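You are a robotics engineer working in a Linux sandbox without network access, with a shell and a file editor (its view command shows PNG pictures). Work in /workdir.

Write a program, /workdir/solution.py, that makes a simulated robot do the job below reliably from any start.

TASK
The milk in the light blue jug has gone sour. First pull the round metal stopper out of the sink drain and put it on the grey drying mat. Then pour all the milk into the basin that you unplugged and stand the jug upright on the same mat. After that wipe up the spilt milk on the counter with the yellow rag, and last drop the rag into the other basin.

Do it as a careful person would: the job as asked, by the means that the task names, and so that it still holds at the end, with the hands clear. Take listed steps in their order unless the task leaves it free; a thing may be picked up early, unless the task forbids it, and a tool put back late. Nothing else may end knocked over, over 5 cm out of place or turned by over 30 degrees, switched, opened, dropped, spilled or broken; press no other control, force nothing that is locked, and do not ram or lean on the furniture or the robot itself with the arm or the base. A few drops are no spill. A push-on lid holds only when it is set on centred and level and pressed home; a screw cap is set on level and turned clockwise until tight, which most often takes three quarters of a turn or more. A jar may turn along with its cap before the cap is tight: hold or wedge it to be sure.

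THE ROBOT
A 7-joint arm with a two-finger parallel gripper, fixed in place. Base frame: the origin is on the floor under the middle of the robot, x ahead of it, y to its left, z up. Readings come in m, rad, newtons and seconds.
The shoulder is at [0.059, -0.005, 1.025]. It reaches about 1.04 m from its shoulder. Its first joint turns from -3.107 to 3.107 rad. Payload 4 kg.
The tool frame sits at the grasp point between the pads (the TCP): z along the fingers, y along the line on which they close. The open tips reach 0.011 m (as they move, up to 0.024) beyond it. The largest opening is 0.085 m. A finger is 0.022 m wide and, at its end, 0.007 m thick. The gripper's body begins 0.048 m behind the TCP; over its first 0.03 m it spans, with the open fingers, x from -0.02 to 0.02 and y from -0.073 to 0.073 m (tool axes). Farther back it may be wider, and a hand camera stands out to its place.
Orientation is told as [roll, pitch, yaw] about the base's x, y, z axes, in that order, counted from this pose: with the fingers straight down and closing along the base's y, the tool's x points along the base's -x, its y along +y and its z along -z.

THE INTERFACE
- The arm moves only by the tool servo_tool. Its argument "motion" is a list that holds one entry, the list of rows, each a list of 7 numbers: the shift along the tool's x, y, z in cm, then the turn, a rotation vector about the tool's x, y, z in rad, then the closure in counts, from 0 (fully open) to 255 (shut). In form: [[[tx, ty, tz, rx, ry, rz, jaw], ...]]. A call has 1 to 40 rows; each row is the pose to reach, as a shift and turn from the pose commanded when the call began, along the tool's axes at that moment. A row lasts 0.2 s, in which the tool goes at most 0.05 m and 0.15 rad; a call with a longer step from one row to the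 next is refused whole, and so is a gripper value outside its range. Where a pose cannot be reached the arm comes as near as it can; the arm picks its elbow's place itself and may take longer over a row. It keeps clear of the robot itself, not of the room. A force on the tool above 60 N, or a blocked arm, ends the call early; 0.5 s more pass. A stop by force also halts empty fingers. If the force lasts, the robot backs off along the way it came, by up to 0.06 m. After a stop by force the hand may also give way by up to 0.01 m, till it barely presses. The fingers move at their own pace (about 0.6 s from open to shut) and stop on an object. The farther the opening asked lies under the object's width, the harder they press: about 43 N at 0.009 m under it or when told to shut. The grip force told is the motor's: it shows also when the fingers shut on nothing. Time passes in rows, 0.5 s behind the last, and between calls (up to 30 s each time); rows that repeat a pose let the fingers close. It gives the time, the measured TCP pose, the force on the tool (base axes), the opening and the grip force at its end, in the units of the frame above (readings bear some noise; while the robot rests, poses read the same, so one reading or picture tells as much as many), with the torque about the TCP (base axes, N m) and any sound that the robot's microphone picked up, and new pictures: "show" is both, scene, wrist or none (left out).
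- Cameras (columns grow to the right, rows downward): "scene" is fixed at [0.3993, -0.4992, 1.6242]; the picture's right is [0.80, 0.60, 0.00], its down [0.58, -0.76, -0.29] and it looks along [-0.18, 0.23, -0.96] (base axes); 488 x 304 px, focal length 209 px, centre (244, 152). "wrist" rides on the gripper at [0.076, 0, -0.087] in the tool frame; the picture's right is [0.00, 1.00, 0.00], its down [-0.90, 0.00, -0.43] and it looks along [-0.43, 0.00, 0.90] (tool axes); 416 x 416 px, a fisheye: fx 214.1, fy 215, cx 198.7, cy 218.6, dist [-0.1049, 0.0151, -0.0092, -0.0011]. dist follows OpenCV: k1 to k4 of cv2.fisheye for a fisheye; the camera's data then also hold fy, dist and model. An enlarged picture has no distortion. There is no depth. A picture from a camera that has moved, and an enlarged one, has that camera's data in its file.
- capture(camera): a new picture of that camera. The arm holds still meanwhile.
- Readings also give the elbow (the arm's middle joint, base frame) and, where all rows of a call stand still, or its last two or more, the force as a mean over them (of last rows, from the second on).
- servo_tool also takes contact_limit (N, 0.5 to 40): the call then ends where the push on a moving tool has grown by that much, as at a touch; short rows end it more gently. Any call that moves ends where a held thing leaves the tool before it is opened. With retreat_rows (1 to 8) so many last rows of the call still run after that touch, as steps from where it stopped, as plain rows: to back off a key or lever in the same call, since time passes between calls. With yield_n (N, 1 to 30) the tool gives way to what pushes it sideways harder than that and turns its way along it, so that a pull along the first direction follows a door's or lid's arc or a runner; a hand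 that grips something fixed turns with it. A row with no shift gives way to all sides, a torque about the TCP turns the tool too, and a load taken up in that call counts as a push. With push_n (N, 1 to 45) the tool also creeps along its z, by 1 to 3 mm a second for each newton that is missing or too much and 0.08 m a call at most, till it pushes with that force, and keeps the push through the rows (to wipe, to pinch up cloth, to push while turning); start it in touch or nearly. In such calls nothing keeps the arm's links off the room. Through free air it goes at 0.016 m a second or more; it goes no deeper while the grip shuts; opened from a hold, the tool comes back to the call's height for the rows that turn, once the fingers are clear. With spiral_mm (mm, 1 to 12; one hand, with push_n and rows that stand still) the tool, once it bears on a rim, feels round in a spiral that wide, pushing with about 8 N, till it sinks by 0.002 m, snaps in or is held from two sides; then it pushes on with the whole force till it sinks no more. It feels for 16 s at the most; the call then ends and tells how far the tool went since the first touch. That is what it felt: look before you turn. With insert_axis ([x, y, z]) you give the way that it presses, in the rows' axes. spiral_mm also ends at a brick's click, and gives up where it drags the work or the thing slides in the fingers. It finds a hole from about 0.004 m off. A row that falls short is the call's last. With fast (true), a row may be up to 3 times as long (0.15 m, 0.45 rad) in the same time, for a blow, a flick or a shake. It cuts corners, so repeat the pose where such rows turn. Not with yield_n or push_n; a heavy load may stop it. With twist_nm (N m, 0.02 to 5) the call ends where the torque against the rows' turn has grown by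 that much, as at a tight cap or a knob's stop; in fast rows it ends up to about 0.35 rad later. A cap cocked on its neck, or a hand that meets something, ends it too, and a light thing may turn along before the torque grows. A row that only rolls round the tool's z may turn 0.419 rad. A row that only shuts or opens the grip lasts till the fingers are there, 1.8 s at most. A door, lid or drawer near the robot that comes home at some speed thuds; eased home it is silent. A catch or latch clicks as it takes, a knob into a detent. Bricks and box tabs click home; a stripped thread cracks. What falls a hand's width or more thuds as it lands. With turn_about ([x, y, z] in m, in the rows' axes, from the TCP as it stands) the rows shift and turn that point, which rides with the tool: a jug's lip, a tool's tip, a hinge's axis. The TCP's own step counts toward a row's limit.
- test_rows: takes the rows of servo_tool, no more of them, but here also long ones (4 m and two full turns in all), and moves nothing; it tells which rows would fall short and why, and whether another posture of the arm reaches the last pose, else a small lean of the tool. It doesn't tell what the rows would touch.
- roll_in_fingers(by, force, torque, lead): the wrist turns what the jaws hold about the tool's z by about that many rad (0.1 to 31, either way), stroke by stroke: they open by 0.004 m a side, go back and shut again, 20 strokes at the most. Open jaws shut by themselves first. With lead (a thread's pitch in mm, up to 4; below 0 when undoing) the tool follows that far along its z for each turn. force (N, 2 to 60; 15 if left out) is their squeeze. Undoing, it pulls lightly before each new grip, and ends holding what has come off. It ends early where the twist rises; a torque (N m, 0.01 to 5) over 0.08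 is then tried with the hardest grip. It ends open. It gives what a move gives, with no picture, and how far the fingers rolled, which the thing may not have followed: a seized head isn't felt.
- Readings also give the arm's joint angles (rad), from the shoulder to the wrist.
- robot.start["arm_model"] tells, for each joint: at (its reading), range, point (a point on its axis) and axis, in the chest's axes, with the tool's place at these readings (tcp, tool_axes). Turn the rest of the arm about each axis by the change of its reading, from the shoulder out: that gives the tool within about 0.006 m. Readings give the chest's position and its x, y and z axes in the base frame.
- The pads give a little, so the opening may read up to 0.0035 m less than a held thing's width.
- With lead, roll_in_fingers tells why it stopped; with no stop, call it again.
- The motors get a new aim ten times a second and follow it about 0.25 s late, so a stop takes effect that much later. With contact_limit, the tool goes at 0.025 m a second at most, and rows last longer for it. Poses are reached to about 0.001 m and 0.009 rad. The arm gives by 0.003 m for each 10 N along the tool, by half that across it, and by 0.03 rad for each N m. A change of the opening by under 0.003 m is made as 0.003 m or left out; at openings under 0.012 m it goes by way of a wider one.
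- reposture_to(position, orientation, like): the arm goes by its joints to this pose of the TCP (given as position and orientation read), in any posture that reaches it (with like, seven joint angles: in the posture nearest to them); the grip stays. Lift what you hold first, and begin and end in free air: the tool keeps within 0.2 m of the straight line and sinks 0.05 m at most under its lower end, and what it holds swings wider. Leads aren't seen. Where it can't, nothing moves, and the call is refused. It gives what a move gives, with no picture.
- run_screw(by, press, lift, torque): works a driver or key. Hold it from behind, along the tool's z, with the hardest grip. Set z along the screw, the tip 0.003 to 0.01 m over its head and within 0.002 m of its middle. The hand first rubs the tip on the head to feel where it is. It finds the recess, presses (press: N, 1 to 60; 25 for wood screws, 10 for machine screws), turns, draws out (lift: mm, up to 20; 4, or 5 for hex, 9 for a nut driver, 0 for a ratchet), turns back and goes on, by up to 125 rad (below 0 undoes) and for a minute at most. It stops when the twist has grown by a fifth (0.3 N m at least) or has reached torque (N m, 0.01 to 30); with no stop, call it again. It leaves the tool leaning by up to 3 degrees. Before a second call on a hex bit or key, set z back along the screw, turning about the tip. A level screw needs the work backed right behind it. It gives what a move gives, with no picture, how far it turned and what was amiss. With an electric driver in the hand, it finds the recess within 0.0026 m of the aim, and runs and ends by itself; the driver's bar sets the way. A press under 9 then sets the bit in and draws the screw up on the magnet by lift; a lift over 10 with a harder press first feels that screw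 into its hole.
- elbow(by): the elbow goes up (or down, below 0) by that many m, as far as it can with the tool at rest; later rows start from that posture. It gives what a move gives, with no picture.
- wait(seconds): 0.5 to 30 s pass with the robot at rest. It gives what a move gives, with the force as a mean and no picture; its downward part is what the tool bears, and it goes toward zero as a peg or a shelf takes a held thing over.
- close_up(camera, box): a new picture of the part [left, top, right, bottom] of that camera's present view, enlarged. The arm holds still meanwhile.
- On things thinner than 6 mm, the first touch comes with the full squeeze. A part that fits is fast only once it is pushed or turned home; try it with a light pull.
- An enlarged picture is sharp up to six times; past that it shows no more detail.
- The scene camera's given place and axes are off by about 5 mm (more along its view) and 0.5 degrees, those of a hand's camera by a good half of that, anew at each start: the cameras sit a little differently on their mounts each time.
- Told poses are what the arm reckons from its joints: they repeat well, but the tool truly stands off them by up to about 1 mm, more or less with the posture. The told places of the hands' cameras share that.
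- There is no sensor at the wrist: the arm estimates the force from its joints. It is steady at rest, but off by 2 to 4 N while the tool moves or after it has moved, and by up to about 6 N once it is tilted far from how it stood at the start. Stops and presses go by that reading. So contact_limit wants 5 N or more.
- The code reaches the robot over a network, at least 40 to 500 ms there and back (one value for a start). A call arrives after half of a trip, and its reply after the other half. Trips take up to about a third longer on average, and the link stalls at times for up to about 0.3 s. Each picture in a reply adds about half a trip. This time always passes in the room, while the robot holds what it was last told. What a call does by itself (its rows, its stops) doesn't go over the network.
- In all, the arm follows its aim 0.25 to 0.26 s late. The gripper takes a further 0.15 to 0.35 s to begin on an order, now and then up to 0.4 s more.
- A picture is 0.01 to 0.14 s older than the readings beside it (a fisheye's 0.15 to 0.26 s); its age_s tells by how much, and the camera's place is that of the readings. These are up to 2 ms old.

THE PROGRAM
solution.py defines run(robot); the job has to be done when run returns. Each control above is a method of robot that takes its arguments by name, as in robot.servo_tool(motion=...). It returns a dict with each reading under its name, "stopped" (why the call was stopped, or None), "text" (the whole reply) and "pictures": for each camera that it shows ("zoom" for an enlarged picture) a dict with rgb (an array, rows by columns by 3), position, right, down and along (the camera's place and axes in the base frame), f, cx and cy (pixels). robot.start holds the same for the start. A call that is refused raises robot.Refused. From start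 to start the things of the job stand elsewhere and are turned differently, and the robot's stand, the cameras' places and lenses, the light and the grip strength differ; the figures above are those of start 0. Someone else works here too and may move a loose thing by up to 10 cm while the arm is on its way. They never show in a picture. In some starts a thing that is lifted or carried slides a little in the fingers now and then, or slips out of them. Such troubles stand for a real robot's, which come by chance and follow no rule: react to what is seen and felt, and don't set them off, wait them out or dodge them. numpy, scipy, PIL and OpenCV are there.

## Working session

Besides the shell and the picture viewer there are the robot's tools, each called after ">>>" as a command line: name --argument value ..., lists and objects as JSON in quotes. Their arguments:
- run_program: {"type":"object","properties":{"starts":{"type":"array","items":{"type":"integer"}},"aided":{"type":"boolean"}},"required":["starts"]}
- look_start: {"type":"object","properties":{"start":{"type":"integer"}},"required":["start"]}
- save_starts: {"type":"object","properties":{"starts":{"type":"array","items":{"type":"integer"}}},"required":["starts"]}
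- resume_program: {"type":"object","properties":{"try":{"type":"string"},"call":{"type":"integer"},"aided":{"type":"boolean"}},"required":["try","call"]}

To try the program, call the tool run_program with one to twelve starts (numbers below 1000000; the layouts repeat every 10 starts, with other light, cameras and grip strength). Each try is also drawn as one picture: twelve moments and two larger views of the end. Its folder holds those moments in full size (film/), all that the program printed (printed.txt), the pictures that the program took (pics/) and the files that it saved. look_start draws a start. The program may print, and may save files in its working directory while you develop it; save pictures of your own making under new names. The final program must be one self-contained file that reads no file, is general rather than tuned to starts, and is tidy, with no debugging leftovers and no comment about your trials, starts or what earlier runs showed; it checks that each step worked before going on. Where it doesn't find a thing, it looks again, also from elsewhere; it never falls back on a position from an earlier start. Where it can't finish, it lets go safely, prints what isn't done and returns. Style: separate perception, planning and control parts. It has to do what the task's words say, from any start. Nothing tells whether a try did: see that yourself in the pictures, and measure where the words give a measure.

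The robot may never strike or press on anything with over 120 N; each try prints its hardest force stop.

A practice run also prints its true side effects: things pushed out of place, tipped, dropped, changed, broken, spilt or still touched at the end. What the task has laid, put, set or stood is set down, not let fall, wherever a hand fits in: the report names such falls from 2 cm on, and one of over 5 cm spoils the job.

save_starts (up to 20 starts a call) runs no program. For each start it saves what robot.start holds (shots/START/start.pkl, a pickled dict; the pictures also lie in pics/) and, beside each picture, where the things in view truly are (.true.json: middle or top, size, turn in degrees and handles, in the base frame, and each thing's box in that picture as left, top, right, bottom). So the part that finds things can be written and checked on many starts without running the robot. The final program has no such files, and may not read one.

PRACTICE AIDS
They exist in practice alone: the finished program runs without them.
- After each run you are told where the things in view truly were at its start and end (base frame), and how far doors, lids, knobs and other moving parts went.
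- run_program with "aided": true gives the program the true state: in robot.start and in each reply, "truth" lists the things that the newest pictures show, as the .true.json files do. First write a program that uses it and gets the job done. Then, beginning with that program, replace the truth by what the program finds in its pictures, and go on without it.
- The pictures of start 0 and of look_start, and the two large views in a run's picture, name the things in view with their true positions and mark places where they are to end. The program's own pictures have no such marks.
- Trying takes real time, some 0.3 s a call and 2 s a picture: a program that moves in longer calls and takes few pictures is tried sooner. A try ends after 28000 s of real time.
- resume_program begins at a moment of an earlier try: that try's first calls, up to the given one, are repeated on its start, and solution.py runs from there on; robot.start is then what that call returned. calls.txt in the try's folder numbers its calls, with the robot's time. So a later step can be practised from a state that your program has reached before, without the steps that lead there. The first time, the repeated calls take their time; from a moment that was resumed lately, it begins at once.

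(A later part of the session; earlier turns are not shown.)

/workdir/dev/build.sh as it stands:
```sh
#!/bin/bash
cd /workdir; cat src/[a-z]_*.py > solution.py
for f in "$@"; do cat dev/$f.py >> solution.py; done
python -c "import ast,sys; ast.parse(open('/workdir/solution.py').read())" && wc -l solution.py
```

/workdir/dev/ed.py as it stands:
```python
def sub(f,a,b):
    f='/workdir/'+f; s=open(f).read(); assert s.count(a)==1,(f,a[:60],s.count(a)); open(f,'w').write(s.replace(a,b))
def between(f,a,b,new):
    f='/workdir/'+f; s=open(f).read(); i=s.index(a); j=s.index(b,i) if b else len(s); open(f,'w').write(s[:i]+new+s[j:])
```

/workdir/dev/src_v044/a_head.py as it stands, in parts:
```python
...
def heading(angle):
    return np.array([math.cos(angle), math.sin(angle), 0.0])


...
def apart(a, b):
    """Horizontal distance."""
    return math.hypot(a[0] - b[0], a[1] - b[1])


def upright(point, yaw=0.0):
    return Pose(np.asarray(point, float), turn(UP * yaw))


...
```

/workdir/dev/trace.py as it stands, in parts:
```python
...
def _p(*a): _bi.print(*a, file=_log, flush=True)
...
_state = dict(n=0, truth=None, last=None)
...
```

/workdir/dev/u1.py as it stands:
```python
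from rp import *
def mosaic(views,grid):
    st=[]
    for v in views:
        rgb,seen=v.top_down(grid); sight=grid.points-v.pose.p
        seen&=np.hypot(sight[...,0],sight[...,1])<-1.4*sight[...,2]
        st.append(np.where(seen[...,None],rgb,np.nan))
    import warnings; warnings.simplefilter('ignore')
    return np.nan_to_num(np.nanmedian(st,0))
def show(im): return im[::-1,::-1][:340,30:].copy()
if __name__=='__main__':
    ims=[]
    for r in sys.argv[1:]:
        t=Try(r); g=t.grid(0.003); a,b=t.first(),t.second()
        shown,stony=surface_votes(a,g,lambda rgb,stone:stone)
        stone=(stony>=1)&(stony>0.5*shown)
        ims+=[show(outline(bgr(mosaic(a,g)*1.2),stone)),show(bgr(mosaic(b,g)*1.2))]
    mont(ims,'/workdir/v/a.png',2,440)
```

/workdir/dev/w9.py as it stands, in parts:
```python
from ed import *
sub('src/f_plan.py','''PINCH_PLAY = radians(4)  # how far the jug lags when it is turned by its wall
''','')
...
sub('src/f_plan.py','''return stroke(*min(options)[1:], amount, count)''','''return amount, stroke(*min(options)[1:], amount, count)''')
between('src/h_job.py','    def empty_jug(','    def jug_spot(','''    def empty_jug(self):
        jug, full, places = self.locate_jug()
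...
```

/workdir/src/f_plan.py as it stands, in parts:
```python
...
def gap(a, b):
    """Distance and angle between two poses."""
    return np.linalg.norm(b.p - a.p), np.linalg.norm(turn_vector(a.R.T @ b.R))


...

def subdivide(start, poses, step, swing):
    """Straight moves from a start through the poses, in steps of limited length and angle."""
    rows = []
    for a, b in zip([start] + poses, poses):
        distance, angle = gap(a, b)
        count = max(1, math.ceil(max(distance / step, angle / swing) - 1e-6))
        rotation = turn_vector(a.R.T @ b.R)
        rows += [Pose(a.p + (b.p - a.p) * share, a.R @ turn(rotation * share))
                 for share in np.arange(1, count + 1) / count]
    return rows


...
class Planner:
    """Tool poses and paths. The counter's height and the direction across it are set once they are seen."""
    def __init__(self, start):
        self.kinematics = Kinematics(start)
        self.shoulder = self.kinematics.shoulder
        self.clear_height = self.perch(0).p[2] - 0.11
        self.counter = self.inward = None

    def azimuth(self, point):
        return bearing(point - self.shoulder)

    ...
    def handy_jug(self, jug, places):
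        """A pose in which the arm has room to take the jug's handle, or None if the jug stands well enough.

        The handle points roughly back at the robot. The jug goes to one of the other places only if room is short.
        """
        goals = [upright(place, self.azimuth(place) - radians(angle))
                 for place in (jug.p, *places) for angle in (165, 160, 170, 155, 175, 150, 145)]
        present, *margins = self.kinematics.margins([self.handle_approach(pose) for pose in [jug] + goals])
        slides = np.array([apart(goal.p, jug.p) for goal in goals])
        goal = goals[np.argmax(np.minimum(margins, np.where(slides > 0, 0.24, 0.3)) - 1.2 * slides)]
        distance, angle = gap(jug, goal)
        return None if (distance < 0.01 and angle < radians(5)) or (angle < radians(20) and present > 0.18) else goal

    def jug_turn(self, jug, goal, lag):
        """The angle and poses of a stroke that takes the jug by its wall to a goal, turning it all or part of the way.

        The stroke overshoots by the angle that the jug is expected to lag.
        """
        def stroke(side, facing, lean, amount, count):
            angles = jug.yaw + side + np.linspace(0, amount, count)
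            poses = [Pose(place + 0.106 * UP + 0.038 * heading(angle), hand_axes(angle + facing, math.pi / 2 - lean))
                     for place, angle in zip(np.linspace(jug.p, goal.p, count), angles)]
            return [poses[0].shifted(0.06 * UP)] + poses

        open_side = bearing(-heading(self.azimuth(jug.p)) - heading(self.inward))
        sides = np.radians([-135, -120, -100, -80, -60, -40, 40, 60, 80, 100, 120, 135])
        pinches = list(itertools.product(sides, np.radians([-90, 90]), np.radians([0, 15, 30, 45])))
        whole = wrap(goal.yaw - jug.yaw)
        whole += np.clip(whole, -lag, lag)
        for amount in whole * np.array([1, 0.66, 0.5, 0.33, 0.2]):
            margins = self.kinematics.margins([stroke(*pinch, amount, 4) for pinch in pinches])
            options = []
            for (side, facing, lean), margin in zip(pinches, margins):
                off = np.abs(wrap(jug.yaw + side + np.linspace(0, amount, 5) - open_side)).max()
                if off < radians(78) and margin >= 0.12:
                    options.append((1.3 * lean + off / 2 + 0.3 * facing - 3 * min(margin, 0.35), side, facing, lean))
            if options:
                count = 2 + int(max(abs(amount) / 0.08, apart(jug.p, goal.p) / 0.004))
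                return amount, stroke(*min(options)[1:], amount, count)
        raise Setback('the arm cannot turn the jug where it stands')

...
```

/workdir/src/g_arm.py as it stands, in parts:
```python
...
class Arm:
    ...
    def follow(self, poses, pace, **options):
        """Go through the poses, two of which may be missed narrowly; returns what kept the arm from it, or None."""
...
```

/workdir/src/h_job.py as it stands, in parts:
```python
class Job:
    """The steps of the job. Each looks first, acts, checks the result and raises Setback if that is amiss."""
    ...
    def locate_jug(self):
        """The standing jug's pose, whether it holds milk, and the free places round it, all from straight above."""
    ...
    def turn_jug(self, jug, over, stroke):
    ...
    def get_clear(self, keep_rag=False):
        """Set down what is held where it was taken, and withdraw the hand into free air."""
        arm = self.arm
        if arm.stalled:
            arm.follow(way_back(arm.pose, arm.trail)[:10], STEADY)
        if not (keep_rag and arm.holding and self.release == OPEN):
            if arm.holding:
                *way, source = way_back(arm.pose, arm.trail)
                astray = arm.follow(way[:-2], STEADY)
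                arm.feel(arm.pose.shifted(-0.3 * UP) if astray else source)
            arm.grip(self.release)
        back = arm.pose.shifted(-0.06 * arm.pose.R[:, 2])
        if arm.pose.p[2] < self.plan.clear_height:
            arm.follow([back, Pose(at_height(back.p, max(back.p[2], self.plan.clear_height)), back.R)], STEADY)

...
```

```bash
cd /workdir && dev/build.sh; for s in 802269 379936 59; do echo "== $s"; awk '/# locate_jug/{f=1} /# put_jug/{f=0} f' runs/047_start$s/log.txt | grep -v "look \|full \|locate_jug" | cut -c1-150 | grep -v "w 0.03[45].* q" ; done | head -120; cat dev/chk.py
```

```text
1600 solution.py
== 802269
    mv  [0.2063, 0.3836, 1.219] F [2.7, 0.6, -0.6] w 0.0489 q [0.69, 0.26, -0.76, 1.08, 0.21, 1.78, -0.17] 
    mv  [0.1991, 0.3617, 1.134] F [3.1, 0.4, -0.1] w 0.0489 q [0.6, 0.23, -0.79, 1.38, 0.17, 1.57, -0.17] 
  jugfit [0.2157 0.4084 0.9159] yaw 89.9 tilt 0.0 q 0.95 err [-2.6 -0.7  0.9] yaw -0.1 truetilt 0
# turn_jug t 103.3
  jugfit [0.2168 0.4086 0.9147] yaw 90.6 tilt 0.0 q 0.84 err [-2.4 -1.8 -0.3] yaw 0.6 truetilt 0
    grip 255  [0.1906, 0.3835, 1.0218] F [2.3, 4.0, 0.3] w 0.0073 g 32.5 
    mv  [0.197, 0.4382, 1.0232] F [-3.8, 2.4, 7.7] w 0.0073 q [0.83, 0.47, -0.69, 1.44, 0.3, 1.35, -0.21] 
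    grip 150  [0.1975, 0.4386, 1.023] F [1.2, 2.2, -0.7] w 0.0348 g 0.1 
  jugfit [0.2309 0.4295 0.9159] yaw 30.2 tilt 0.0 q 0.98 err [-0.6 -2.   0.9] yaw 0.2 truetilt 0
# turn_jug t 125.3
  jugfit [0.2301 0.4309 0.9164] yaw 28.6 tilt 0.0 q 0.82 err [-0.6 -0.3  1.4] yaw -1.4 truetilt 0
    grip 255  [0.2298, 0.3941, 1.0214] F [4.4, 2.8, 0.7] w 0.0083 g 32.3 
    mv  [0.1989, 0.4482, 1.0224] F [4.9, 6.6, 9.4] w 0.0083 q [0.96, 0.45, -0.5, 1.41, 0.24, 1.34, -0.36] 
    grip 150  [0.1992, 0.4481, 1.0226] F [1.8, -0.4, -0.5] w 0.0348 g 0.0 
  jugfit [0.2319 0.4304 0.9159] yaw -85.2 tilt 0.0 q 0.89 err [2.6 0.6 0.9] yaw -0.2 truetilt 0
# take_jug t 154.2
    mv  [0.1797, 0.3435, 1.0833] F [6.2, 3.8, 0.5] w 0.0247 q [1.31, 0.42, -0.98, 2.05, 1.16, 1.8, -2.54] 
  jugfit [0.2317 0.432  0.9132] yaw -85.0 tilt 0.0 q 0.92 err [ 1.1  0.6 -1.8] yaw -0.0 truetilt 0
    mv  [0.1795, 0.3458, 1.0026] F [7.2, 4.1, 1.1] w 0.0247 q [1.49, 0.56, -0.77, 2.15, 1.19, 1.68, -2.78] 
  jugfit [0.232  0.4315 0.9138] yaw -86.5 tilt 0.0 q 0.78 err [ 1.5  0.8 -1.2] yaw -1.5 truetilt 0
    mv  [0.1771, 0.3468, 1.0025] F [7.4, 3.0, 0.5] w 0.0247 q [1.49, 0.57, -0.76, 2.13, 1.18, 1.7, -2.78] 
    mv {'contact_limit': 8} [0.2301, 0.3542, 0.976] F [5.8, 4.1, -0.9] w 0.0247 q [1.38, 0.61, -0.7, 2.19, 1.31, 1.6, -2.8] 
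    mv  [0.2305, 0.3578, 0.9769] F [6.9, 3.9, -0.3] w 0.0247 q [1.38, 0.61, -0.7, 2.19, 1.32, 1.6, -2.79] 
    grip 255  [0.2302, 0.3583, 0.9773] F [5.2, 4.6, 2.6] w 0.0109 g 32.7 
    mv  [0.2304, 0.3587, 0.9914] F [6.3, 2.5, -7.4] w 0.0109 q [1.36, 0.57, -0.71, 2.17, 1.3, 1.59, -2.73] 
  jugfit [0.2321 0.4285 0.9256] yaw -85.4 tilt 1.5 q 0.85 err [2.6 0.8 0.6] yaw -0.4 truetilt 2
  HELD az 95 pitch 26 [ 0.0711 -0.0069  0.0641] q 0.85
# pour t 172.7
    mv  [0.4391, -0.1259, 1.031] F [6.0, 1.2, -6.4] w 0.0109 q [0.66, 0.6, 0.27, 2.04, 1.1, 1.42, -2.59] 
    mv  [0.5692, -0.1229, 1.0767] F [7.2, 2.0, -3.3] w 0.0109 q [0.53, 0.82, 0.23, 1.81, 1.44, 1.58, -0.6] 
    mv  [0.4393, -0.1258, 1.0321] F [6.9, 2.5, -3.2] w 0.0109 q [0.65, 0.61, 0.26, 2.04, 1.1, 1.43, -2.59] 
    mv  [0.5246, 0.234, 1.1078] F [4.1, 0.6, -1.5] w 0.0247 q [-0.12, 0.26, -0.76, 1.53, 0.28, 0.99, -0.22] 
  jugfit [0.6118 0.2748 0.9178] yaw -104.9 tilt 0.0 q 0.85 err [ 2.7  0.7 -1.2] yaw 0.1 truetilt 0
# locate_spills t 225.8
    mv  [0.0612, 0.4112, 1.2207] F [2.4, 0.4, -1.3] w 0.0247 q [0.9, 0.34, -1.09, 1.06, 0.35, 1.82, -0.28] 
    mv  [0.0604, 0.4307, 1.2216] F [1.5, -1.1, -1.6] w 0.0247 q [0.88, 0.33, -1.09, 1.07, 0.35, 1.74, -0.27] 
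    mv  [0.2065, 0.4052, 1.2197] F [3.3, 1.2, -2.5] w 0.0247 q [0.57, 0.31, -1.02, 1.08, 0.32, 1.72, -0.25] 
    mv  [0.3367, 0.3293, 1.22] F [2.1, 0.9, -1.6] w 0.0247 q [0.26, 0.29, -0.93, 1.08, 0.28, 1.72, -0.22] 
    mv  [0.4331, 0.2157, 1.2206] F [2.0, 1.1, 0.5] w 0.0247 q [-0.02, 0.26, -0.79, 1.08, 0.22, 1.71, -0.17] 
    mv  [0.4834, 0.0746, 1.2197] F [3.1, 2.0, -2.0] w 0.0247 q [-0.28, 0.23, -0.64, 1.09, 0.16, 1.7, -0.13] 
    mv  [0.4846, -0.0742, 1.2204] F [2.6, 1.2, -1.6] w 0.0247 q [-0.54, 0.23, -0.52, 1.08, 0.13, 1.7, -0.1] 
    mv  [0.4319, -0.2149, 1.221] F [2.9, 2.5, -0.7] w 0.0247 q [-0.77, 0.2, -0.34, 1.09, 0.08, 1.69, -0.06] 
    mv  [0.3358, -0.329, 1.2199] F [3.4, 0.8, -1.8] w 0.0247 q [-1.06, 0.19, -0.24, 1.1, 0.05, 1.68, -0.04] 
    mv  [0.2066, -0.4048, 1.2207] F [4.4, 2.1, -2.1] w 0.0247 q [-1.27, 0.19, -0.06, 1.09, 0.0, 1.7, 0.0] 
    mv  [0.0611, -0.4298, 1.2205] F [2.5, 2.5, -1.2] w 0.0247 q [-1.47, 0.18, 0.13, 1.11, -0.02, 1.69, 0.02] 
# note_loose_things t 257.6
  find_rag (array([ 0.4766, -0.3258,  0.9044]), 153) true [0.474, -0.326, 0.915]
  jugs [array([0.6081, 0.2722, 0.9144]), array([ 0.7801, -0.0358,  0.9144]), array([ 0.7721, -0.1038,  0.9144])] rag [ 0.4766 -0.3258  0.9044]
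  puddles [] find_spill (array([0.035, 0.368, 0.914]), 65.8)
    mv  [0.1076, 0.4073, 1.2211] F [2.9, 0.0, -3.0] w 0.0247 q [0.79, 0.33, -1.06, 1.06, 0.32, 1.81, -0.26] 
    REPOSTURE [ 0.79  0.33 -1.06  1.06  0.32  1.81 -0.26] -> [ 1.01  0.25 -0.64  1.07  0.17  1.78 -0.13]
    mv  [0.1031, 0.3526, 1.107] F [1.2, 0.4, -0.3] w 0.0247 q [0.94, 0.21, -0.64, 1.48, 0.11, 1.58, -0.13] 
    mv  [-0.03, 0.3427, 1.1069] F [3.3, 1.8, -2.1] w 0.0247 q [1.21, 0.24, -0.8, 1.47, 0.16, 1.59, -0.18] 
  puddles [] find_spill (array([0.035, 0.369, 0.914]), 63.6)
# take_rag t 278.9
    mv  [0.3493, -0.2911, 1.217] F [3.3, 2.5, -2.0] w 0.0853 q [-1.56, 0.46, -1.44, 1.07, 0.54, 1.87, -0.44] 
    REPOSTURE [-1.56  0.46 -1.44  1.07  0.54  1.87 -0.44] -> [-0.54  0.18  0.35  1.1  -0.07  1.76  0.06]
    mv  [0.377, -0.3236, 1.081] F [2.8, 1.8, -1.4] w 0.0853 q [-0.53, 0.17, 0.33, 1.59, -0.08, 1.16, 0.08] 
    mv  [0.4495, -0.2303, 1.0816] F [4.5, 1.8, 0.0] w 0.0853 q [-0.36, 0.17, 0.21, 1.59, -0.04, 1.15, 0.04] 
  find_rag (array([ 0.4763, -0.3256,  0.9144]), 127) true [0.474, -0.326, 0.915]
    mv  [0.4772, -0.3256, 1.0336] F [2.6, 1.3, 0.3] w 0.0853 q [-0.44, 0.56, 0.41, 1.17, -0.21, 1.45, -0.72] 
    mv  [0.4761, -0.3256, 0.9739] F [2.7, 1.9, -1.2] w 0.0853 q [-0.44, 0.59, 0.4, 1.31, -0.23, 1.29, -0.71] 
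    mv {'contact_limit': 8} [0.4761, -0.3259, 0.9425] F [2.2, 1.4, 0.3] w 0.0853 q [-0.44, 0.62, 0.4, 1.37, -0.24, 1.2, -0.7] stopped in row 9: the fo
    grip 255 {'rows': 8, 'push_n': 8} [0.4773, -0.3275, 0.9554] F [3.1, 0.4, 8.4] w 0.0083 g 32.5 
    mv  [0.4766, -0.3254, 0.9795] F [2.3, 1.1, -1.7] w 0.0083 q [-0.44, 0.58, 0.4, 1.31, -0.23, 1.3, -0.71] 
    mv  [0.4763, -0.3262, 1.0345] F [0.9, 0.5, -0.7] w 0.0083 q [-0.44, 0.55, 0.41, 1.18, -0.22, 1.45, -0.72] 
# wipe_up t 315.6
    mv  [0.2007, 0.3206, 1.1353] F [2.8, 0.6, -1.2] w 0.0081 q [0.7, 0.2, -0.57, 1.38, 0.09, 1.69, -0.1] 
    mv  [0.199, 0.3192, 1.1339] F [3.0, 2.3, -0.8] w 0.0081 q [0.71, 0.2, -0.57, 1.4, 0.1, 1.68, -0.11] 
    mv  [0.0347, 0.3686, 0.9699] F [2.2, 0.7, -2.1] w 0.0081 q [1.07, 0.34, -0.74, 1.81, 0.24, 1.12, -0.26] 
    mv {'contact_limit': 6} [0.0351, 0.3696, 0.9498] F [2.4, -0.3, 2.8] w 0.0081 q [1.09, 0.37, -0.72, 1.84, 0.27, 1.06, -0.28] stopped in row 7: the 
    mv {'push_n': 5} [-0.0187, 0.3919, 0.9476] F [4.1, -3.1, 7.4] w 0.0081 q [1.27, 0.44, -0.7, 1.75, 0.31, 1.1, -0.44] 
    mv  [0.1996, 0.3222, 1.1316] F [2.4, 1.6, -0.8] w 0.0081 q [0.74, 0.2, -0.53, 1.4, 0.09, 1.67, -0.1] 
    mv  [0.0765, 0.4129, 0.9693] F [1.7, 0.0, 0.0] w 0.0081 q [1.08, 0.43, -0.65, 1.68, 0.28, 1.17, -0.18] 
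    mv {'contact_limit': 6} [0.0777, 0.4131, 0.9495] F [2.0, 0.7, 2.1] w 0.0081 q [1.08, 0.45, -0.65, 1.71, 0.3, 1.12, -0.18] stopped in row 7: the fo
    mv {'push_n': 5} [0.0742, 0.3298, 0.9478] F [-0.3, -0.4, 6.2] w 0.0081 q [0.96, 0.26, -0.68, 1.97, 0.19, 1.01, -0.09] 
    mv  [0.2012, 0.319, 1.1322] F [2.1, 0.9, -3.8] w 0.0081 q [0.74, 0.19, -0.52, 1.4, 0.09, 1.68, -0.09] 
  darkening 0.385
    mv  [-0.0172, 0.3936, 0.9708] F [0.8, 1.2, -1.0] w 0.0081 q [1.24, 0.41, -0.71, 1.71, 0.27, 1.16, -0.4] 
    mv {'contact_limit': 6} [-0.0181, 0.3934, 0.9505] F [1.9, 0.3, 0.8] w 0.0081 q [1.26, 0.44, -0.7, 1.75, 0.3, 1.1, -0.42] stopped in row 7: the for
    mv {'push_n': 5} [0.0792, 0.3395, 0.9488] F [3.3, 1.8, 3.6] w 0.0081 q [0.95, 0.29, -0.7, 1.94, 0.22, 1.02, -0.12] 
    mv  [0.1989, 0.3188, 1.1323] F [2.9, 0.0, -0.8] w 0.0081 q [0.72, 0.19, -0.55, 1.4, 0.1, 1.68, -0.1] 
  darkening 0.037
    mv  [0.1981, 0.3196, 1.0542] F [2.8, 0.5, -1.7] w 0.0081 q [0.72, 0.22, -0.55, 1.63, 0.1, 1.43, -0.12] 
  milk_left []
# drop_rag t 377.0
    mv  [0.4692, -0.4476, 1.1372] F [3.7, 2.4, -3.1] w 0.0081 q [-0.6, 0.39, 0.37, 1.18, -0.19, 1.15, 0.13] 
    mv  [0.4695, -0.4458, 1.0895] F [3.5, 1.3, -1.3] w 0.0081 q [-0.9, 0.58, 0.13, 0.98, -0.33, 1.42, 1.01] 
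    mv  [0.4691, -0.4449, 0.8686] F [4.4, 1.3, -1.4] w 0.0081 q [-0.93, 0.74, 0.05, 1.41, -0.4, 0.86, 1.22] 
    grip 110  [0.469, -0.4448, 0.8689] F [4.7, 0.9, -1.5] w 0.0481 g 0.1 
    mv  [0.4689, -0.4436, 1.0692] F [2.8, 0.8, -2.0] w 0.0481 q [-0.91, 0.58, 0.1, 1.03, -0.32, 1.37, 1.03] 
# rag_is_in_basin t 392.0
    mv  [0.3493, -0.4, 0.9669] F [4.8, 2.9, -0.1] w 0.0481 q [-0.7, 0.29, 0.32, 1.87, -0.18, 0.64, 0.17] 
    mv  [0.4325, -0.3225, 0.967] F [4.7, 2.0, -1.1] w 0.0481 q [-0.53, 0.28, 0.24, 1.88, -0.13, 0.62, 0.12] 
  find_rag (array([ 0.4745, -0.4531,  0.7444]), 115) true [0.478, -0.454, 0.761]
  rag True [ 0.4745 -0.4531  0.7444]
>>> All steps are done.
    mv  [0.3697, -0.268, 1.2207] F [4.6, 0.2, -0.9] w 0.0481 q [-0.51, 0.18, 0.29, 1.1, -0.06, 1.77, 0.06] 
== 379936
    mv  [0.4185, 0.1975, 1.2198] F [-1.1, -2.2, -1.3] w 0.0484 q [0.36, 0.19, -0.2, 1.09, 0.05, 1.76, -0.04] 
    mv  [0.3663, 0.1664, 1.1406] F [-0.3, -1.4, -1.1] w 0.0484 q [0.33, 0.17, -0.2, 1.38, 0.03, 1.7, -0.02] 
  jugfit [0.3979 0.1837 0.9194] yaw 45.6 tilt 0.0 q 0.88 err [ 0.1 -0.5  4.4] yaw -1.4 truetilt 0
# turn_jug t 106.1
  jugfit [0.3984 0.1833 0.917 ] yaw 46.7 tilt 0.0 q 0.80 err [ 0.2 -1.1  2. ] yaw -0.3 truetilt 0
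    grip 255  [0.3617, 0.1827, 1.0233] F [0.3, -1.8, 1.3] w 0.0059 g 40.3 
    mv  [0.414, 0.2552, 1.0239] F [-7.0, -1.8, 9.7] w 0.0059 q [0.5, 0.35, -0.18, 1.5, 0.08, 1.31, -0.14] 
    grip 150  [0.4144, 0.2554, 1.0238] F [-2.0, -1.0, -2.1] w 0.0348 g 0.0 
  jugfit [0.432  0.2243 0.9184] yaw -14.1 tilt 0.0 q 0.95 err [ 0.7 -0.2  3.4] yaw -0.1 truetilt 0
  jugfit [0.4323 0.2246 0.918 ] yaw -14.3 tilt 0.0 q 0.91 err [0.9 0.2 3. ] yaw -0.3 truetilt 0
# turn_jug t 134.9
  jugfit [0.4311 0.2269 0.9188] yaw -15.2 tilt 0.0 q 0.88 err [-0.8  2.1  3.8] yaw -1.2 truetilt 0
    grip 255  [0.4051, 0.2006, 1.0228] F [0.5, -1.0, 1.2] w 0.0079 g 40.3 
    mv  [0.4179, 0.2606, 1.0227] F [1.6, 1.5, 5.8] w 0.0079 q [0.58, 0.35, -0.07, 1.5, 0.04, 1.3, -0.29] 
    grip 150  [0.4178, 0.2605, 1.0227] F [-1.0, -1.0, 0.1] w 0.0348 g 0.0 
  jugfit [0.4313 0.2268 0.9173] yaw -125.2 tilt 0.0 q 0.98 err [-1.   1.5  2.3] yaw 0.8 truetilt 0
# take_jug t 165.8
    mv  [0.3348, 0.1944, 1.0843] F [-0.5, -2.7, -4.6] w 0.0249 q [1.54, 0.25, 0.09, 2.06, 0.96, 1.52, -2.39] 
  jugfit [0.4291 0.2278 0.9176] yaw -125.7 tilt 0.0 q 0.94 err [-0.5 -0.8  2.6] yaw 0.3 truetilt 0
    mv  [0.3329, 0.1969, 1.0039] F [-1.1, -3.0, -1.4] w 0.0249 q [1.56, 0.44, 0.12, 2.16, 0.96, 1.36, -2.61] 
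from rp import *
from u1 import mosaic,show
def row(r):
    t=Try(r); sv=t.surveys()[-1]; H=300
    ims=[bgr(t.view(sv[0]-1).rgb*1.2),bgr(mosaic(t.second(),t.grid(0.004))*1.3)[::-1,::-1][20:270,30:380],bgr(t.view(len(t.files)-4).rgb*1.3)]
    ims.append(cv2.imread(sorted(glob.glob('/workdir/runs/%s/film/*.png'%r))[-1]))
    ims=[cv2.resize(np.ascontiguousarray(i),None,fx=H/i.shape[0],fy=H/i.shape[0],interpolation=cv2.INTER_AREA)[:H] for i in ims]
    im=np.hstack(ims); cv2.putText(im,r[9:],(4,16),0,0.6,(0,255,255),2); return im
if __name__=='__main__':
    runs=[os.path.basename(r) for r in sorted(glob.glob('/workdir/runs/%s_*'%sys.argv[1]),key=lambda r:r[-1])]
    h=int(sys.argv[2]); runs=runs[5*h:5*h+5]
    cv2.imwrite('/workdir/v/c%d.png'%h,np.vstack([row(r) for r in runs]))
```

```bash
cd /workdir && cat > dev/x13.py <<'E'


# ---- development: drag the jug towards the robot first ----
_ej = Job.empty_jug
_flag = []
_fp = free_places
def _empty(self):
    global free_places
    if not _flag:
        _flag.append(1)
        old = list(self.jug_places)
        jug, _, _ = self.locate_jug()
        az = self.plan.azimuth(jug.p); r = apart(jug.p, self.plan.shoulder)
        noslide = r < 0.445 and self.plan.inward > -0.3 and self.white[0] / self.white[2] > _CAST
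        by = 0.025 if noslide else min(0.09, r - 0.385)
        goal = upright(jug.p - by * heading(az), jug.yaw - 0.5)
        _p('DRAG', by, 'noslide', noslide, self.white)
        am, (over, *stroke) = self.plan.jug_turn(jug, goal, 0.0)
        self.turn_jug(jug, over, stroke)
        self.jug_places = old
        if noslide:
            free_places = lambda view, jug: []
            hj = Planner.handy_jug
            def h(s, jug, places):
                g = upright(jug.p, s.azimuth(jug.p) - radians(165))
                return None if gap(jug, g)[1] < radians(3) else g
            Planner.handy_jug = h
    _ej(self)
Job.empty_jug = _empty
_CAST = 0
_prog = progress
def progress(here, poses):
    n = _prog(here, poses)
    if n < len(poses): _p('    progress', n, 'of', len(poses), _state['last']['stopped'])
    return n
E
dev/build.sh trace x13
```

```text
1719 solution.py
```

>>> run_program --starts '[802269,613370,480047]' --aided true

```text
start 802269: the program ran to its end; ended at 277 s after 156 calls; force stops 0; side effects: none; picture: runs/048_start802269/film.png
truly, at the start (base frame, m): sink stopper middle [0.567, -0.13, 0.742], turned 0.0 degrees; drying mat middle [0.555, 0.436, 0.917], turned -1.0 degrees; milk jug middle [0.215, 0.422, 0.975], turned 90.0 degrees; washing-up sink middle [0.567, -0.13, 0.811], turned 0.0 degrees; yellow rag middle [0.474, -0.326, 0.915], its own corners [[0.393, -0.354, 0.884], [0.548, -0.356, 0.881], [0.554, -0.297, 0.896], [0.398, -0.294, 0.894]], 47% lying open; disposer sink middle [0.567, -0.525, 0.824], turned 0.0 degrees; bamboo dish rack middle [0.568, 0.508, 1.046], turned -1.0 degrees; tall candle middle [0.757, 0.299, 1.021], turned -30.0 degrees; smoked tumbler middle [0.715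, 0.54, 1.125], turned 3.0 degrees
truly, at the end (base frame, m): sink stopper middle [0.46, 0.273, 0.935], turned 35.0 degrees; drying mat middle [0.555, 0.436, 0.917], turned -1.0 degrees; milk jug middle [0.201, 0.376, 0.975], turned -97.0 degrees; washing-up sink middle [0.567, -0.13, 0.811], turned 0.0 degrees; yellow rag middle [0.474, -0.326, 0.915], its own corners [[0.393, -0.354, 0.884], [0.548, -0.356, 0.881], [0.554, -0.297, 0.896], [0.398, -0.294, 0.894]], 47% lying open; disposer sink middle [0.567, -0.525, 0.824], turned 0.0 degrees; glass candle middle [0.11, 0.63, 0.993], turned 0.0 degrees; bamboo dish rack middle [0.568, 0.508, 1.046], turned -1.0 degrees; bamboo cutlery holder middle [0.378, 0.709, 0.99], turned 0.0 degrees
truly, parts that move: range front right burner dial turns from 0 (shut) to 240 (open) degrees: 0 at the start, 0 to 0 on the way, 0 at the end; faucet lever turns from 0 (shut) to 28 (open) degrees: -0 at the start, -0 to -0 on the way, -0 at the end; faucet spout turns from -45 (shut) to 45 (open) degrees: 33 at the start, 33 to 33 on the way, 33 at the end; faucet mixer turns from -40 (shut) to 40 (open) degrees: 30 at the start, 30 to 30 on the way, 30 at the end; first sink cabinet door turns from 0 (shut) to 90 (open) degrees: 0 at the start, 0 to 0 on the way, 0 at the end; disposer plate turns from 0 (shut) to 360 (open) degrees: 0 at the start, 0 to 0 on the way, 0 at the end; narrow drawer slides from 0 (shut) to 420 (open) mm: 0 at the start, 0 to 0 on the way, 0 at the end
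Setback: the arm fell short of a pose
Setback: the arm fell short of a pose
Setback: the arm fell short of a pose
Setback: the arm fell short of a pose
Setback: the arm fell short of a pose
Setback: the arm fell short of a pose
Setback: the arm fell short of a pose
Not done: pour the milk away and stand the jug on the mat; wipe up the spilt milk; drop the rag into the other basin.

start 613370: the program ran to its end; ended at 445 s after 213 calls; force stops 0; side effects: none; picture: runs/048_start613370/film.png
truly, at the start (base frame, m): sink stopper middle [0.38, -0.493, 0.742], turned -45.0 degrees; drying mat middle [0.763, -0.093, 0.917], turned -46.0 degrees; milk jug middle [0.502, 0.153, 0.975], turned 9.0 degrees; washing-up sink middle [0.38, -0.493, 0.811], turned -45.0 degrees; yellow rag middle [0.175, -0.566, 0.915], its own corners [[0.098, -0.528, 0.884], [0.207, -0.639, 0.881], [0.253, -0.602, 0.896], [0.144, -0.49, 0.894]], 47% lying open; disposer sink middle [0.1, -0.772, 0.824], turned -45.0 degrees
truly, at the end (base frame, m): sink stopper middle [0.537, -0.09, 0.935], turned -11.0 degrees; drying mat middle [0.763, -0.093, 0.917], turned -46.0 degrees; milk jug middle [0.633, -0.2, 0.979], turned -148.0 degrees; washing-up sink middle [0.38, -0.493, 0.811], turned -45.0 degrees; yellow rag middle [0.095, -0.658, 0.758], its own corners [[0.062, -0.693, 0.748], [0.169, -0.637, 0.748], [0.1, -0.615, 0.748], [0.053, -0.628, 0.748]], 49% lying open; disposer sink middle [0.1, -0.772, 0.824], turned -45.0 degrees; loofah scrubber middle [0.259, -0.646, 0.938]
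truly, parts that move: faucet lever turns from 0 (shut) to 28 (open) degrees: -0 at the start, -0 to -0 on the way, -0 at the end; range front right burner dial turns from 0 (shut) to 240 (open) degrees: 0 at the start, 0 to 0 on the way, 0 at the end; range back right burner dial turns from 0 (shut) to 240 (open) degrees: 0 at the start, 0 to 0 on the way, 0 at the end; faucet spout turns from -45 (shut) to 45 (open) degrees: 33 at the start, 33 to 33 on the way, 33 at the end; faucet mixer turns from -40 (shut) to 40 (open) degrees: 30 at the start, 30 to 30 on the way, 30 at the end; disposer plate turns from 0 (shut) to 360 (open) degrees: 0 at the start, 0 to 0 on the way, 0 at the end; narrow drawer slides from 0 (shut) to 420 (open) mm: 0 at the start, 0 to 0 on the way, 0 at the end; hand soap pump slides from 0 (shut) to 13 (open) mm: -0 at the start, -0 to -0 on the way, -0 at the end
All steps are done.

start 480047: the program ran to its end; ended at 499 s after 212 calls; force stops 0; side effects: none; picture: runs/048_start480047/film.png
truly, at the start (base frame, m): sink stopper middle [0.617, -0.08, 0.742], turned 0.0 degrees; drying mat middle [0.605, 0.498, 0.917], turned -1.0 degrees; milk jug middle [0.225, 0.475, 0.975], turned -71.0 degrees; washing-up sink middle [0.617, -0.08, 0.811], turned 0.0 degrees; yellow rag middle [0.524, -0.276, 0.915], its own corners [[0.443, -0.304, 0.884], [0.598, -0.306, 0.881], [0.604, -0.247, 0.896], [0.448, -0.244, 0.894]], 47% lying open; disposer sink middle [0.617, -0.475, 0.824], turned 0.0 degrees; bamboo dish rack middle [0.618, 0.57, 1.046], turned -1.0 degrees
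truly, at the end (base frame, m): sink stopper middle [0.434, 0.343, 0.935], turned 28.0 degrees; drying mat middle [0.605, 0.498, 0.917], turned -1.0 degrees; milk jug middle [0.577, 0.33, 0.979], turned -100.0 degrees; washing-up sink middle [0.617, -0.08, 0.811], turned 0.0 degrees; yellow rag middle [0.53, -0.4, 0.76], its own corners [[0.561, -0.455, 0.748], [0.572, -0.339, 0.748], [0.501, -0.354, 0.747], [0.493, -0.415, 0.748]], 44% lying open; disposer sink middle [0.617, -0.475, 0.824], turned 0.0 degrees; loofah scrubber middle [0.64, -0.274, 0.938]
truly, parts that move: range front right burner dial turns from 0 (shut) to 240 (open) degrees: 0 at the start, 0 to 0 on the way, 0 at the end; faucet lever turns from 0 (shut) to 28 (open) degrees: -0 at the start, -0 to -0 on the way, -0 at the end; faucet spout turns from -45 (shut) to 45 (open) degrees: 33 at the start, 33 to 33 on the way, 33 at the end; faucet mixer turns from -40 (shut) to 40 (open) degrees: 30 at the start, 30 to 30 on the way, 30 at the end; disposer plate turns from 0 (shut) to 360 (open) degrees: 0 at the start, 0 to 0 on the way, 0 at the end; narrow drawer slides from 0 (shut) to 420 (open) mm: 0 at the start, 0 to 0 on the way, 0 at the end; hand soap pump slides from 0 (shut) to 13 (open) mm: -0 at the start, -0 to -0 on the way, -0 at the end
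All steps are done.
```

```bash
cd /workdir && dev/build.sh; for s in 613370 480047; do echo "== $s"; awk '/# locate_jug/{f=1} /# pour/{f=0} f' runs/048_start$s/log.txt | grep "DRAG\|turn_jug\|take_jug\|jugfit\|progress" | cut -c1-120; done; echo == 802269;  awk '/# take_jug/{n++} n==1||n==2' runs/048_start802269/log.txt | cut -c1-170; grep DRAG runs/048_start802269/log.txt
```

```text
1600 solution.py
== 613370
  jugfit [0.4926 0.1499 0.9167] yaw 8.2 tilt 0.0 q 0.96 err [ 1.2 -1.6  1.7] yaw -0.8 truetilt 0
DRAG 0.07282669602730063 noslide False [1.0443 1.     0.8829]
# turn_jug t 115.8
  jugfit [0.4932 0.1487 0.9135] yaw 8.5 tilt 0.0 q 0.68 err [ 1.7 -2.8 -1.5] yaw -0.5 truetilt 0
  jugfit [0.4259 0.1279 0.9168] yaw -20.8 tilt 0.0 q 0.66 err [ 1.4 -0.4  1.8] yaw -0.8 truetilt 0
  jugfit [0.426  0.1272 0.9161] yaw -20.5 tilt 0.0 q 0.81 err [ 1.8 -1.   1.1] yaw -0.5 truetilt 0
# turn_jug t 141.6
  jugfit [0.4274 0.1298 0.9163] yaw -17.9 tilt 0.0 q 0.92 err [2.2 1.9 1.3] yaw 2.1 truetilt 0
  jugfit [0.4697 0.1504 0.9163] yaw -143.0 tilt 0.0 q 0.96 err [-0.8  2.1  1.3] yaw 0.0 truetilt 0
  jugfit [0.4701 0.1507 0.9162] yaw -143.1 tilt 0.0 q 0.99 err [-1.3  2.1  1.2] yaw -0.1 truetilt 0
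# take_jug t 177.8
  jugfit [0.468  0.1522 0.9163] yaw -143.2 tilt 0.0 q 0.93 err [-0.5 -0.3  1.3] yaw -0.2 truetilt 0
  jugfit [0.4689 0.1512 0.9158] yaw -145.3 tilt 0.0 q 0.79 err [-0.6  1.   0.8] yaw -2.3 truetilt 0
  jugfit [0.4754 0.1469 0.925 ] yaw -142.2 tilt 3.7 q 0.85 err [-4.6  8.1 -1. ] yaw 0.8 truetilt 2
  jugfit [ 0.6429 -0.195   0.9185] yaw -148.1 tilt 0.0 q 0.84 err [-0.   1.  -0.5] yaw -0.1 truetilt 0
    progress 11 of 15 stopped in row 10: the force on the tool changed by as much as was asked; the commanded pose now l
    progress 8 of 9 stopped in row 6: the force on the tool changed by as much as was asked; the commanded pose now lies
    progress 7 of 8 stopped in row 6: the force on the tool changed by as much as was asked; the commanded pose now lies
== 480047
  jugfit [0.2227 0.4874 0.9167] yaw -70.4 tilt 0.0 q 0.94 err [-1.4  1.9  1.7] yaw 0.6 truetilt 0
DRAG 0.09 noslide False [1.0614 1.     0.888 ]
# turn_jug t 132.1
  jugfit [0.2221 0.4879 0.9154] yaw -70.9 tilt 0.0 q 0.76 err [-2.1  1.4  0.4] yaw 0.1 truetilt 0
  jugfit [0.1918 0.4043 0.9156] yaw -98.5 tilt 0.0 q 0.90 err [-2.7  1.7  0.6] yaw 0.5 truetilt 0
  jugfit [0.1919 0.4043 0.9148] yaw -98.5 tilt 0.0 q 0.95 err [-2.8  1.7 -0.2] yaw 0.5 truetilt 0
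# turn_jug t 163.9
  jugfit [0.1917 0.4043 0.9146] yaw -98.6 tilt 0.0 q 0.67 err [-2.7  1.6 -0.4] yaw 0.4 truetilt 0
  jugfit [0.2301 0.4425 0.9156] yaw -83.7 tilt 0.0 q 0.98 err [-1.4  1.4  0.6] yaw 0.3 truetilt 0
  jugfit [0.23   0.443  0.9162] yaw -83.9 tilt 0.0 q 0.98 err [-1.9  1.4  1.2] yaw 0.1 truetilt 0
# take_jug t 193.9
  jugfit [0.2302 0.443  0.9153] yaw -84.2 tilt 0.0 q 0.87 err [-1.9  1.6  0.3] yaw -0.2 truetilt 0
  jugfit [0.2315 0.4433 0.915 ] yaw -85.6 tilt 0.0 q 0.91 err [-2.1  2.9  0. ] yaw -1.6 truetilt 0
  jugfit [0.2303 0.4412 0.9283] yaw -86.2 tilt 2.4 q 0.88 err [0.8 0.3 3.3] yaw -2.2 truetilt 2
  jugfit [0.5815 0.3421 0.9187] yaw -100.2 tilt 0.0 q 0.87 err [-1.7  2.3 -0.3] yaw -0.2 truetilt 0
    progress 12 of 15 stopped in row 11: the force on the tool changed by as much as was asked; the commanded pose now l
    progress 7 of 8 stopped in row 6: the force on the tool changed by as much as was asked; the commanded pose now lies
    progress 8 of 9 stopped in row 6: the force on the tool changed by as much as was asked; the commanded pose now lies
    progress 8 of 9 stopped in row 6: the force on the tool changed by as much as was asked; the commanded pose now lies
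== 802269
# take_jug t 175.5
    progress 14 of 17 None
    progress 1 of 4 None
    progress 1 of 4 None
    mv  [0.1279, 0.3337, 1.1367] F [5.5, 4.3, -1.8] w 0.0252 q [1.31, 0.44, -1.13, 1.76, 1.02, 2.05, -2.4] the arm fell short of a pose
>>> Setback: the arm fell short of a pose
# get_clear t 184.1
    progress 3 of 19 None
    mv  [0.1791, 0.4146, 1.1371] F [3.8, 1.6, -0.2] w 0.0252 q [0.59, 0.45, -1.42, 1.42, 0.77, 1.64, -1.04] 
    grip 180  [0.1787, 0.4148, 1.1376] F [4.6, 1.8, -0.1] w 0.0252 g 0.1 
# locate_jug t 189.8
    mv  [0.1879, 0.3454, 1.1369] F [2.1, 1.0, -0.2] w 0.0252 q [0.33, 0.59, -1.65, 1.37, 0.58, 1.81, -0.64] 
   look 20
  jugfit [0.2029 0.3853 0.9152] yaw -97.0 tilt 0.0 q 1.00 err [1.5 0.8 0.2] yaw 0.0 truetilt 0
  full True
# take_jug t 192.6
    progress 14 of 17 None
    progress 1 of 4 None
    progress 1 of 4 None
    mv  [0.1279, 0.3354, 1.137] F [6.8, 4.6, -1.2] w 0.0252 q [1.31, 0.44, -1.13, 1.76, 1.02, 2.05, -2.4] the arm fell short of a pose
>>> Setback: the arm fell short of a pose
# get_clear t 198.5
    progress 3 of 19 None
    mv  [0.1781, 0.4148, 1.1374] F [3.3, 0.6, -0.2] w 0.0252 q [0.6, 0.45, -1.42, 1.42, 0.77, 1.64, -1.05] 
    grip 180  [0.1779, 0.4148, 1.1373] F [3.3, 0.5, -0.2] w 0.0252 g 0.0 
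# locate_jug t 204.4
    mv  [0.1887, 0.3453, 1.1366] F [4.0, 1.0, -1.5] w 0.0252 q [0.32, 0.59, -1.65, 1.37, 0.58, 1.81, -0.63] 
   look 21
  jugfit [0.2031 0.3855 0.9153] yaw -97.3 tilt 0.0 q 0.99 err [1.3 0.9 0.3] yaw -0.3 truetilt 0
  full True
DRAG 0.025 noslide True [1.0285 1.     0.8748]
```

```bash
cd /workdir && cp dev/src_v044/g_arm.py src/g_arm.py && cd dev && cat > w10.py <<'E'
from ed import *
between('src/f_plan.py','def progress(','def subdivide(','')
sub('src/f_plan.py','''        self.counter = self.inward = None
''','''        self.counter = self.inward = None
        self.room = 0.18  # how far the arm is to stay from its limits at the jug's handle
''')
between('src/f_plan.py','        goal = goals[np.argmax(','    def jug_turn(','''        ample = self.room + np.where(slides > 0, 0.06, 0.12)
        goal = goals[np.argmax(np.minimum(margins, ample) - 1.2 * slides)]
        distance, angle = gap(jug, goal)
        if (distance < 0.01 and angle < radians(5)) or (angle < radians(20) and present > self.room):
            return None
        return goal

''')
sub('src/h_job.py','''        if arm.stalled:
            arm.follow(''','''        if arm.stalled:
            self.plan.room += 0.05
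            arm.follow(''')
sub('src/h_job.py','''"""Set down what is held where it was taken, and withdraw the hand into free air."""''','''"""Set down what is held where it was taken, and withdraw; after a stall, plan for more room from then on."""''')
E
python w10.py; cat > x14.py <<'E'


# ---- development: jug near the robot, and too little room asked for at first ----
_ej = Job.empty_jug
_flag = []
def _empty(self):
    if not _flag:
        _flag.append(1)
        jug, _, _ = self.locate_jug()
        place = jug.p - 0.025 * heading(self.plan.azimuth(jug.p))
        goal = upright(place, self.plan.azimuth(place) - radians(167))
        for _ in range(3):
            am, (over, *stroke) = self.plan.jug_turn(jug, goal, 0.03)
            self.turn_jug(jug, over, stroke)
            jug, _, _ = self.locate_jug()
            if gap(jug, goal)[1] < 0.06: break
        self.plan.room = 0.0
    _p('ROOM', self.plan.room)
    _ej(self)
Job.empty_jug = _empty
E
cd ..; dev/build.sh; python dev/lint.py; dev/build.sh trace x14
```

```text
1596 solution.py
long [] trailing []
once ['run']
undefined set()
files []
1700 solution.py
```

>>> run_program --starts '[802269]' --aided true

```text
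start 802269: the program ran to its end; ended at 500 s after 273 calls; force stops 0; side effects: none; picture: runs/049_start802269/film.png
truly, at the start (base frame, m): sink stopper middle [0.567, -0.13, 0.742], turned 0.0 degrees; drying mat middle [0.555, 0.436, 0.917], turned -1.0 degrees; milk jug middle [0.215, 0.422, 0.975], turned 90.0 degrees; washing-up sink middle [0.567, -0.13, 0.811], turned 0.0 degrees; yellow rag middle [0.474, -0.326, 0.915], its own corners [[0.393, -0.354, 0.884], [0.548, -0.356, 0.881], [0.554, -0.297, 0.896], [0.398, -0.294, 0.894]], 47% lying open; disposer sink middle [0.567, -0.525, 0.824], turned 0.0 degrees; bamboo dish rack middle [0.568, 0.508, 1.046], turned -1.0 degrees; tall candle middle [0.757, 0.299, 1.021], turned -30.0 degrees; smoked tumbler middle [0.715, 0.54, 1.125], turned 3.0 degrees
truly, at the end (base frame, m): sink stopper middle [0.455, 0.273, 0.935], turned 34.0 degrees; drying mat middle [0.555, 0.436, 0.917], turned -1.0 degrees; milk jug middle [0.597, 0.26, 0.979], turned -99.0 degrees; washing-up sink middle [0.567, -0.13, 0.811], turned 0.0 degrees; yellow rag middle [0.475, -0.449, 0.76], its own corners [[0.476, -0.493, 0.748], [0.507, -0.389, 0.749], [0.439, -0.409, 0.748], [0.437, -0.467, 0.748]], 45% lying open; disposer sink middle [0.567, -0.525, 0.824], turned 0.0 degrees; loofah scrubber middle [0.59, -0.324, 0.938]; faucet lever middle [0.783, -0.325, 1.063], turned to -0.0 degrees (shut 0.0, open 28.0)
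truly, parts that move: range front right burner dial turns from 0 (shut) to 240 (open) degrees: 0 at the start, 0 to 0 on the way, 0 at the end; faucet lever turns from 0 (shut) to 28 (open) degrees: -0 at the start, -0 to -0 on the way, -0 at the end; faucet spout turns from -45 (shut) to 45 (open) degrees: 33 at the start, 33 to 33 on the way, 33 at the end; faucet mixer turns from -40 (shut) to 40 (open) degrees: 30 at the start, 30 to 30 on the way, 30 at the end; first sink cabinet door turns from 0 (shut) to 90 (open) degrees: 0 at the start, 0 to 0 on the way, 0 at the end; disposer plate turns from 0 (shut) to 360 (open) degrees: 0 at the start, 0 to 0 on the way, 0 at the end; narrow drawer slides from 0 (shut) to 420 (open) mm: 0 at the start, 0 to 0 on the way, 0 at the end; hand soap pump slides from 0 (shut) to 13 (open) mm: -0 at the start, -0 to -0 on the way, -0 at the end
Setback: the arm fell short of a pose
Setback: the arm fell short of a pose
All steps are done.
```

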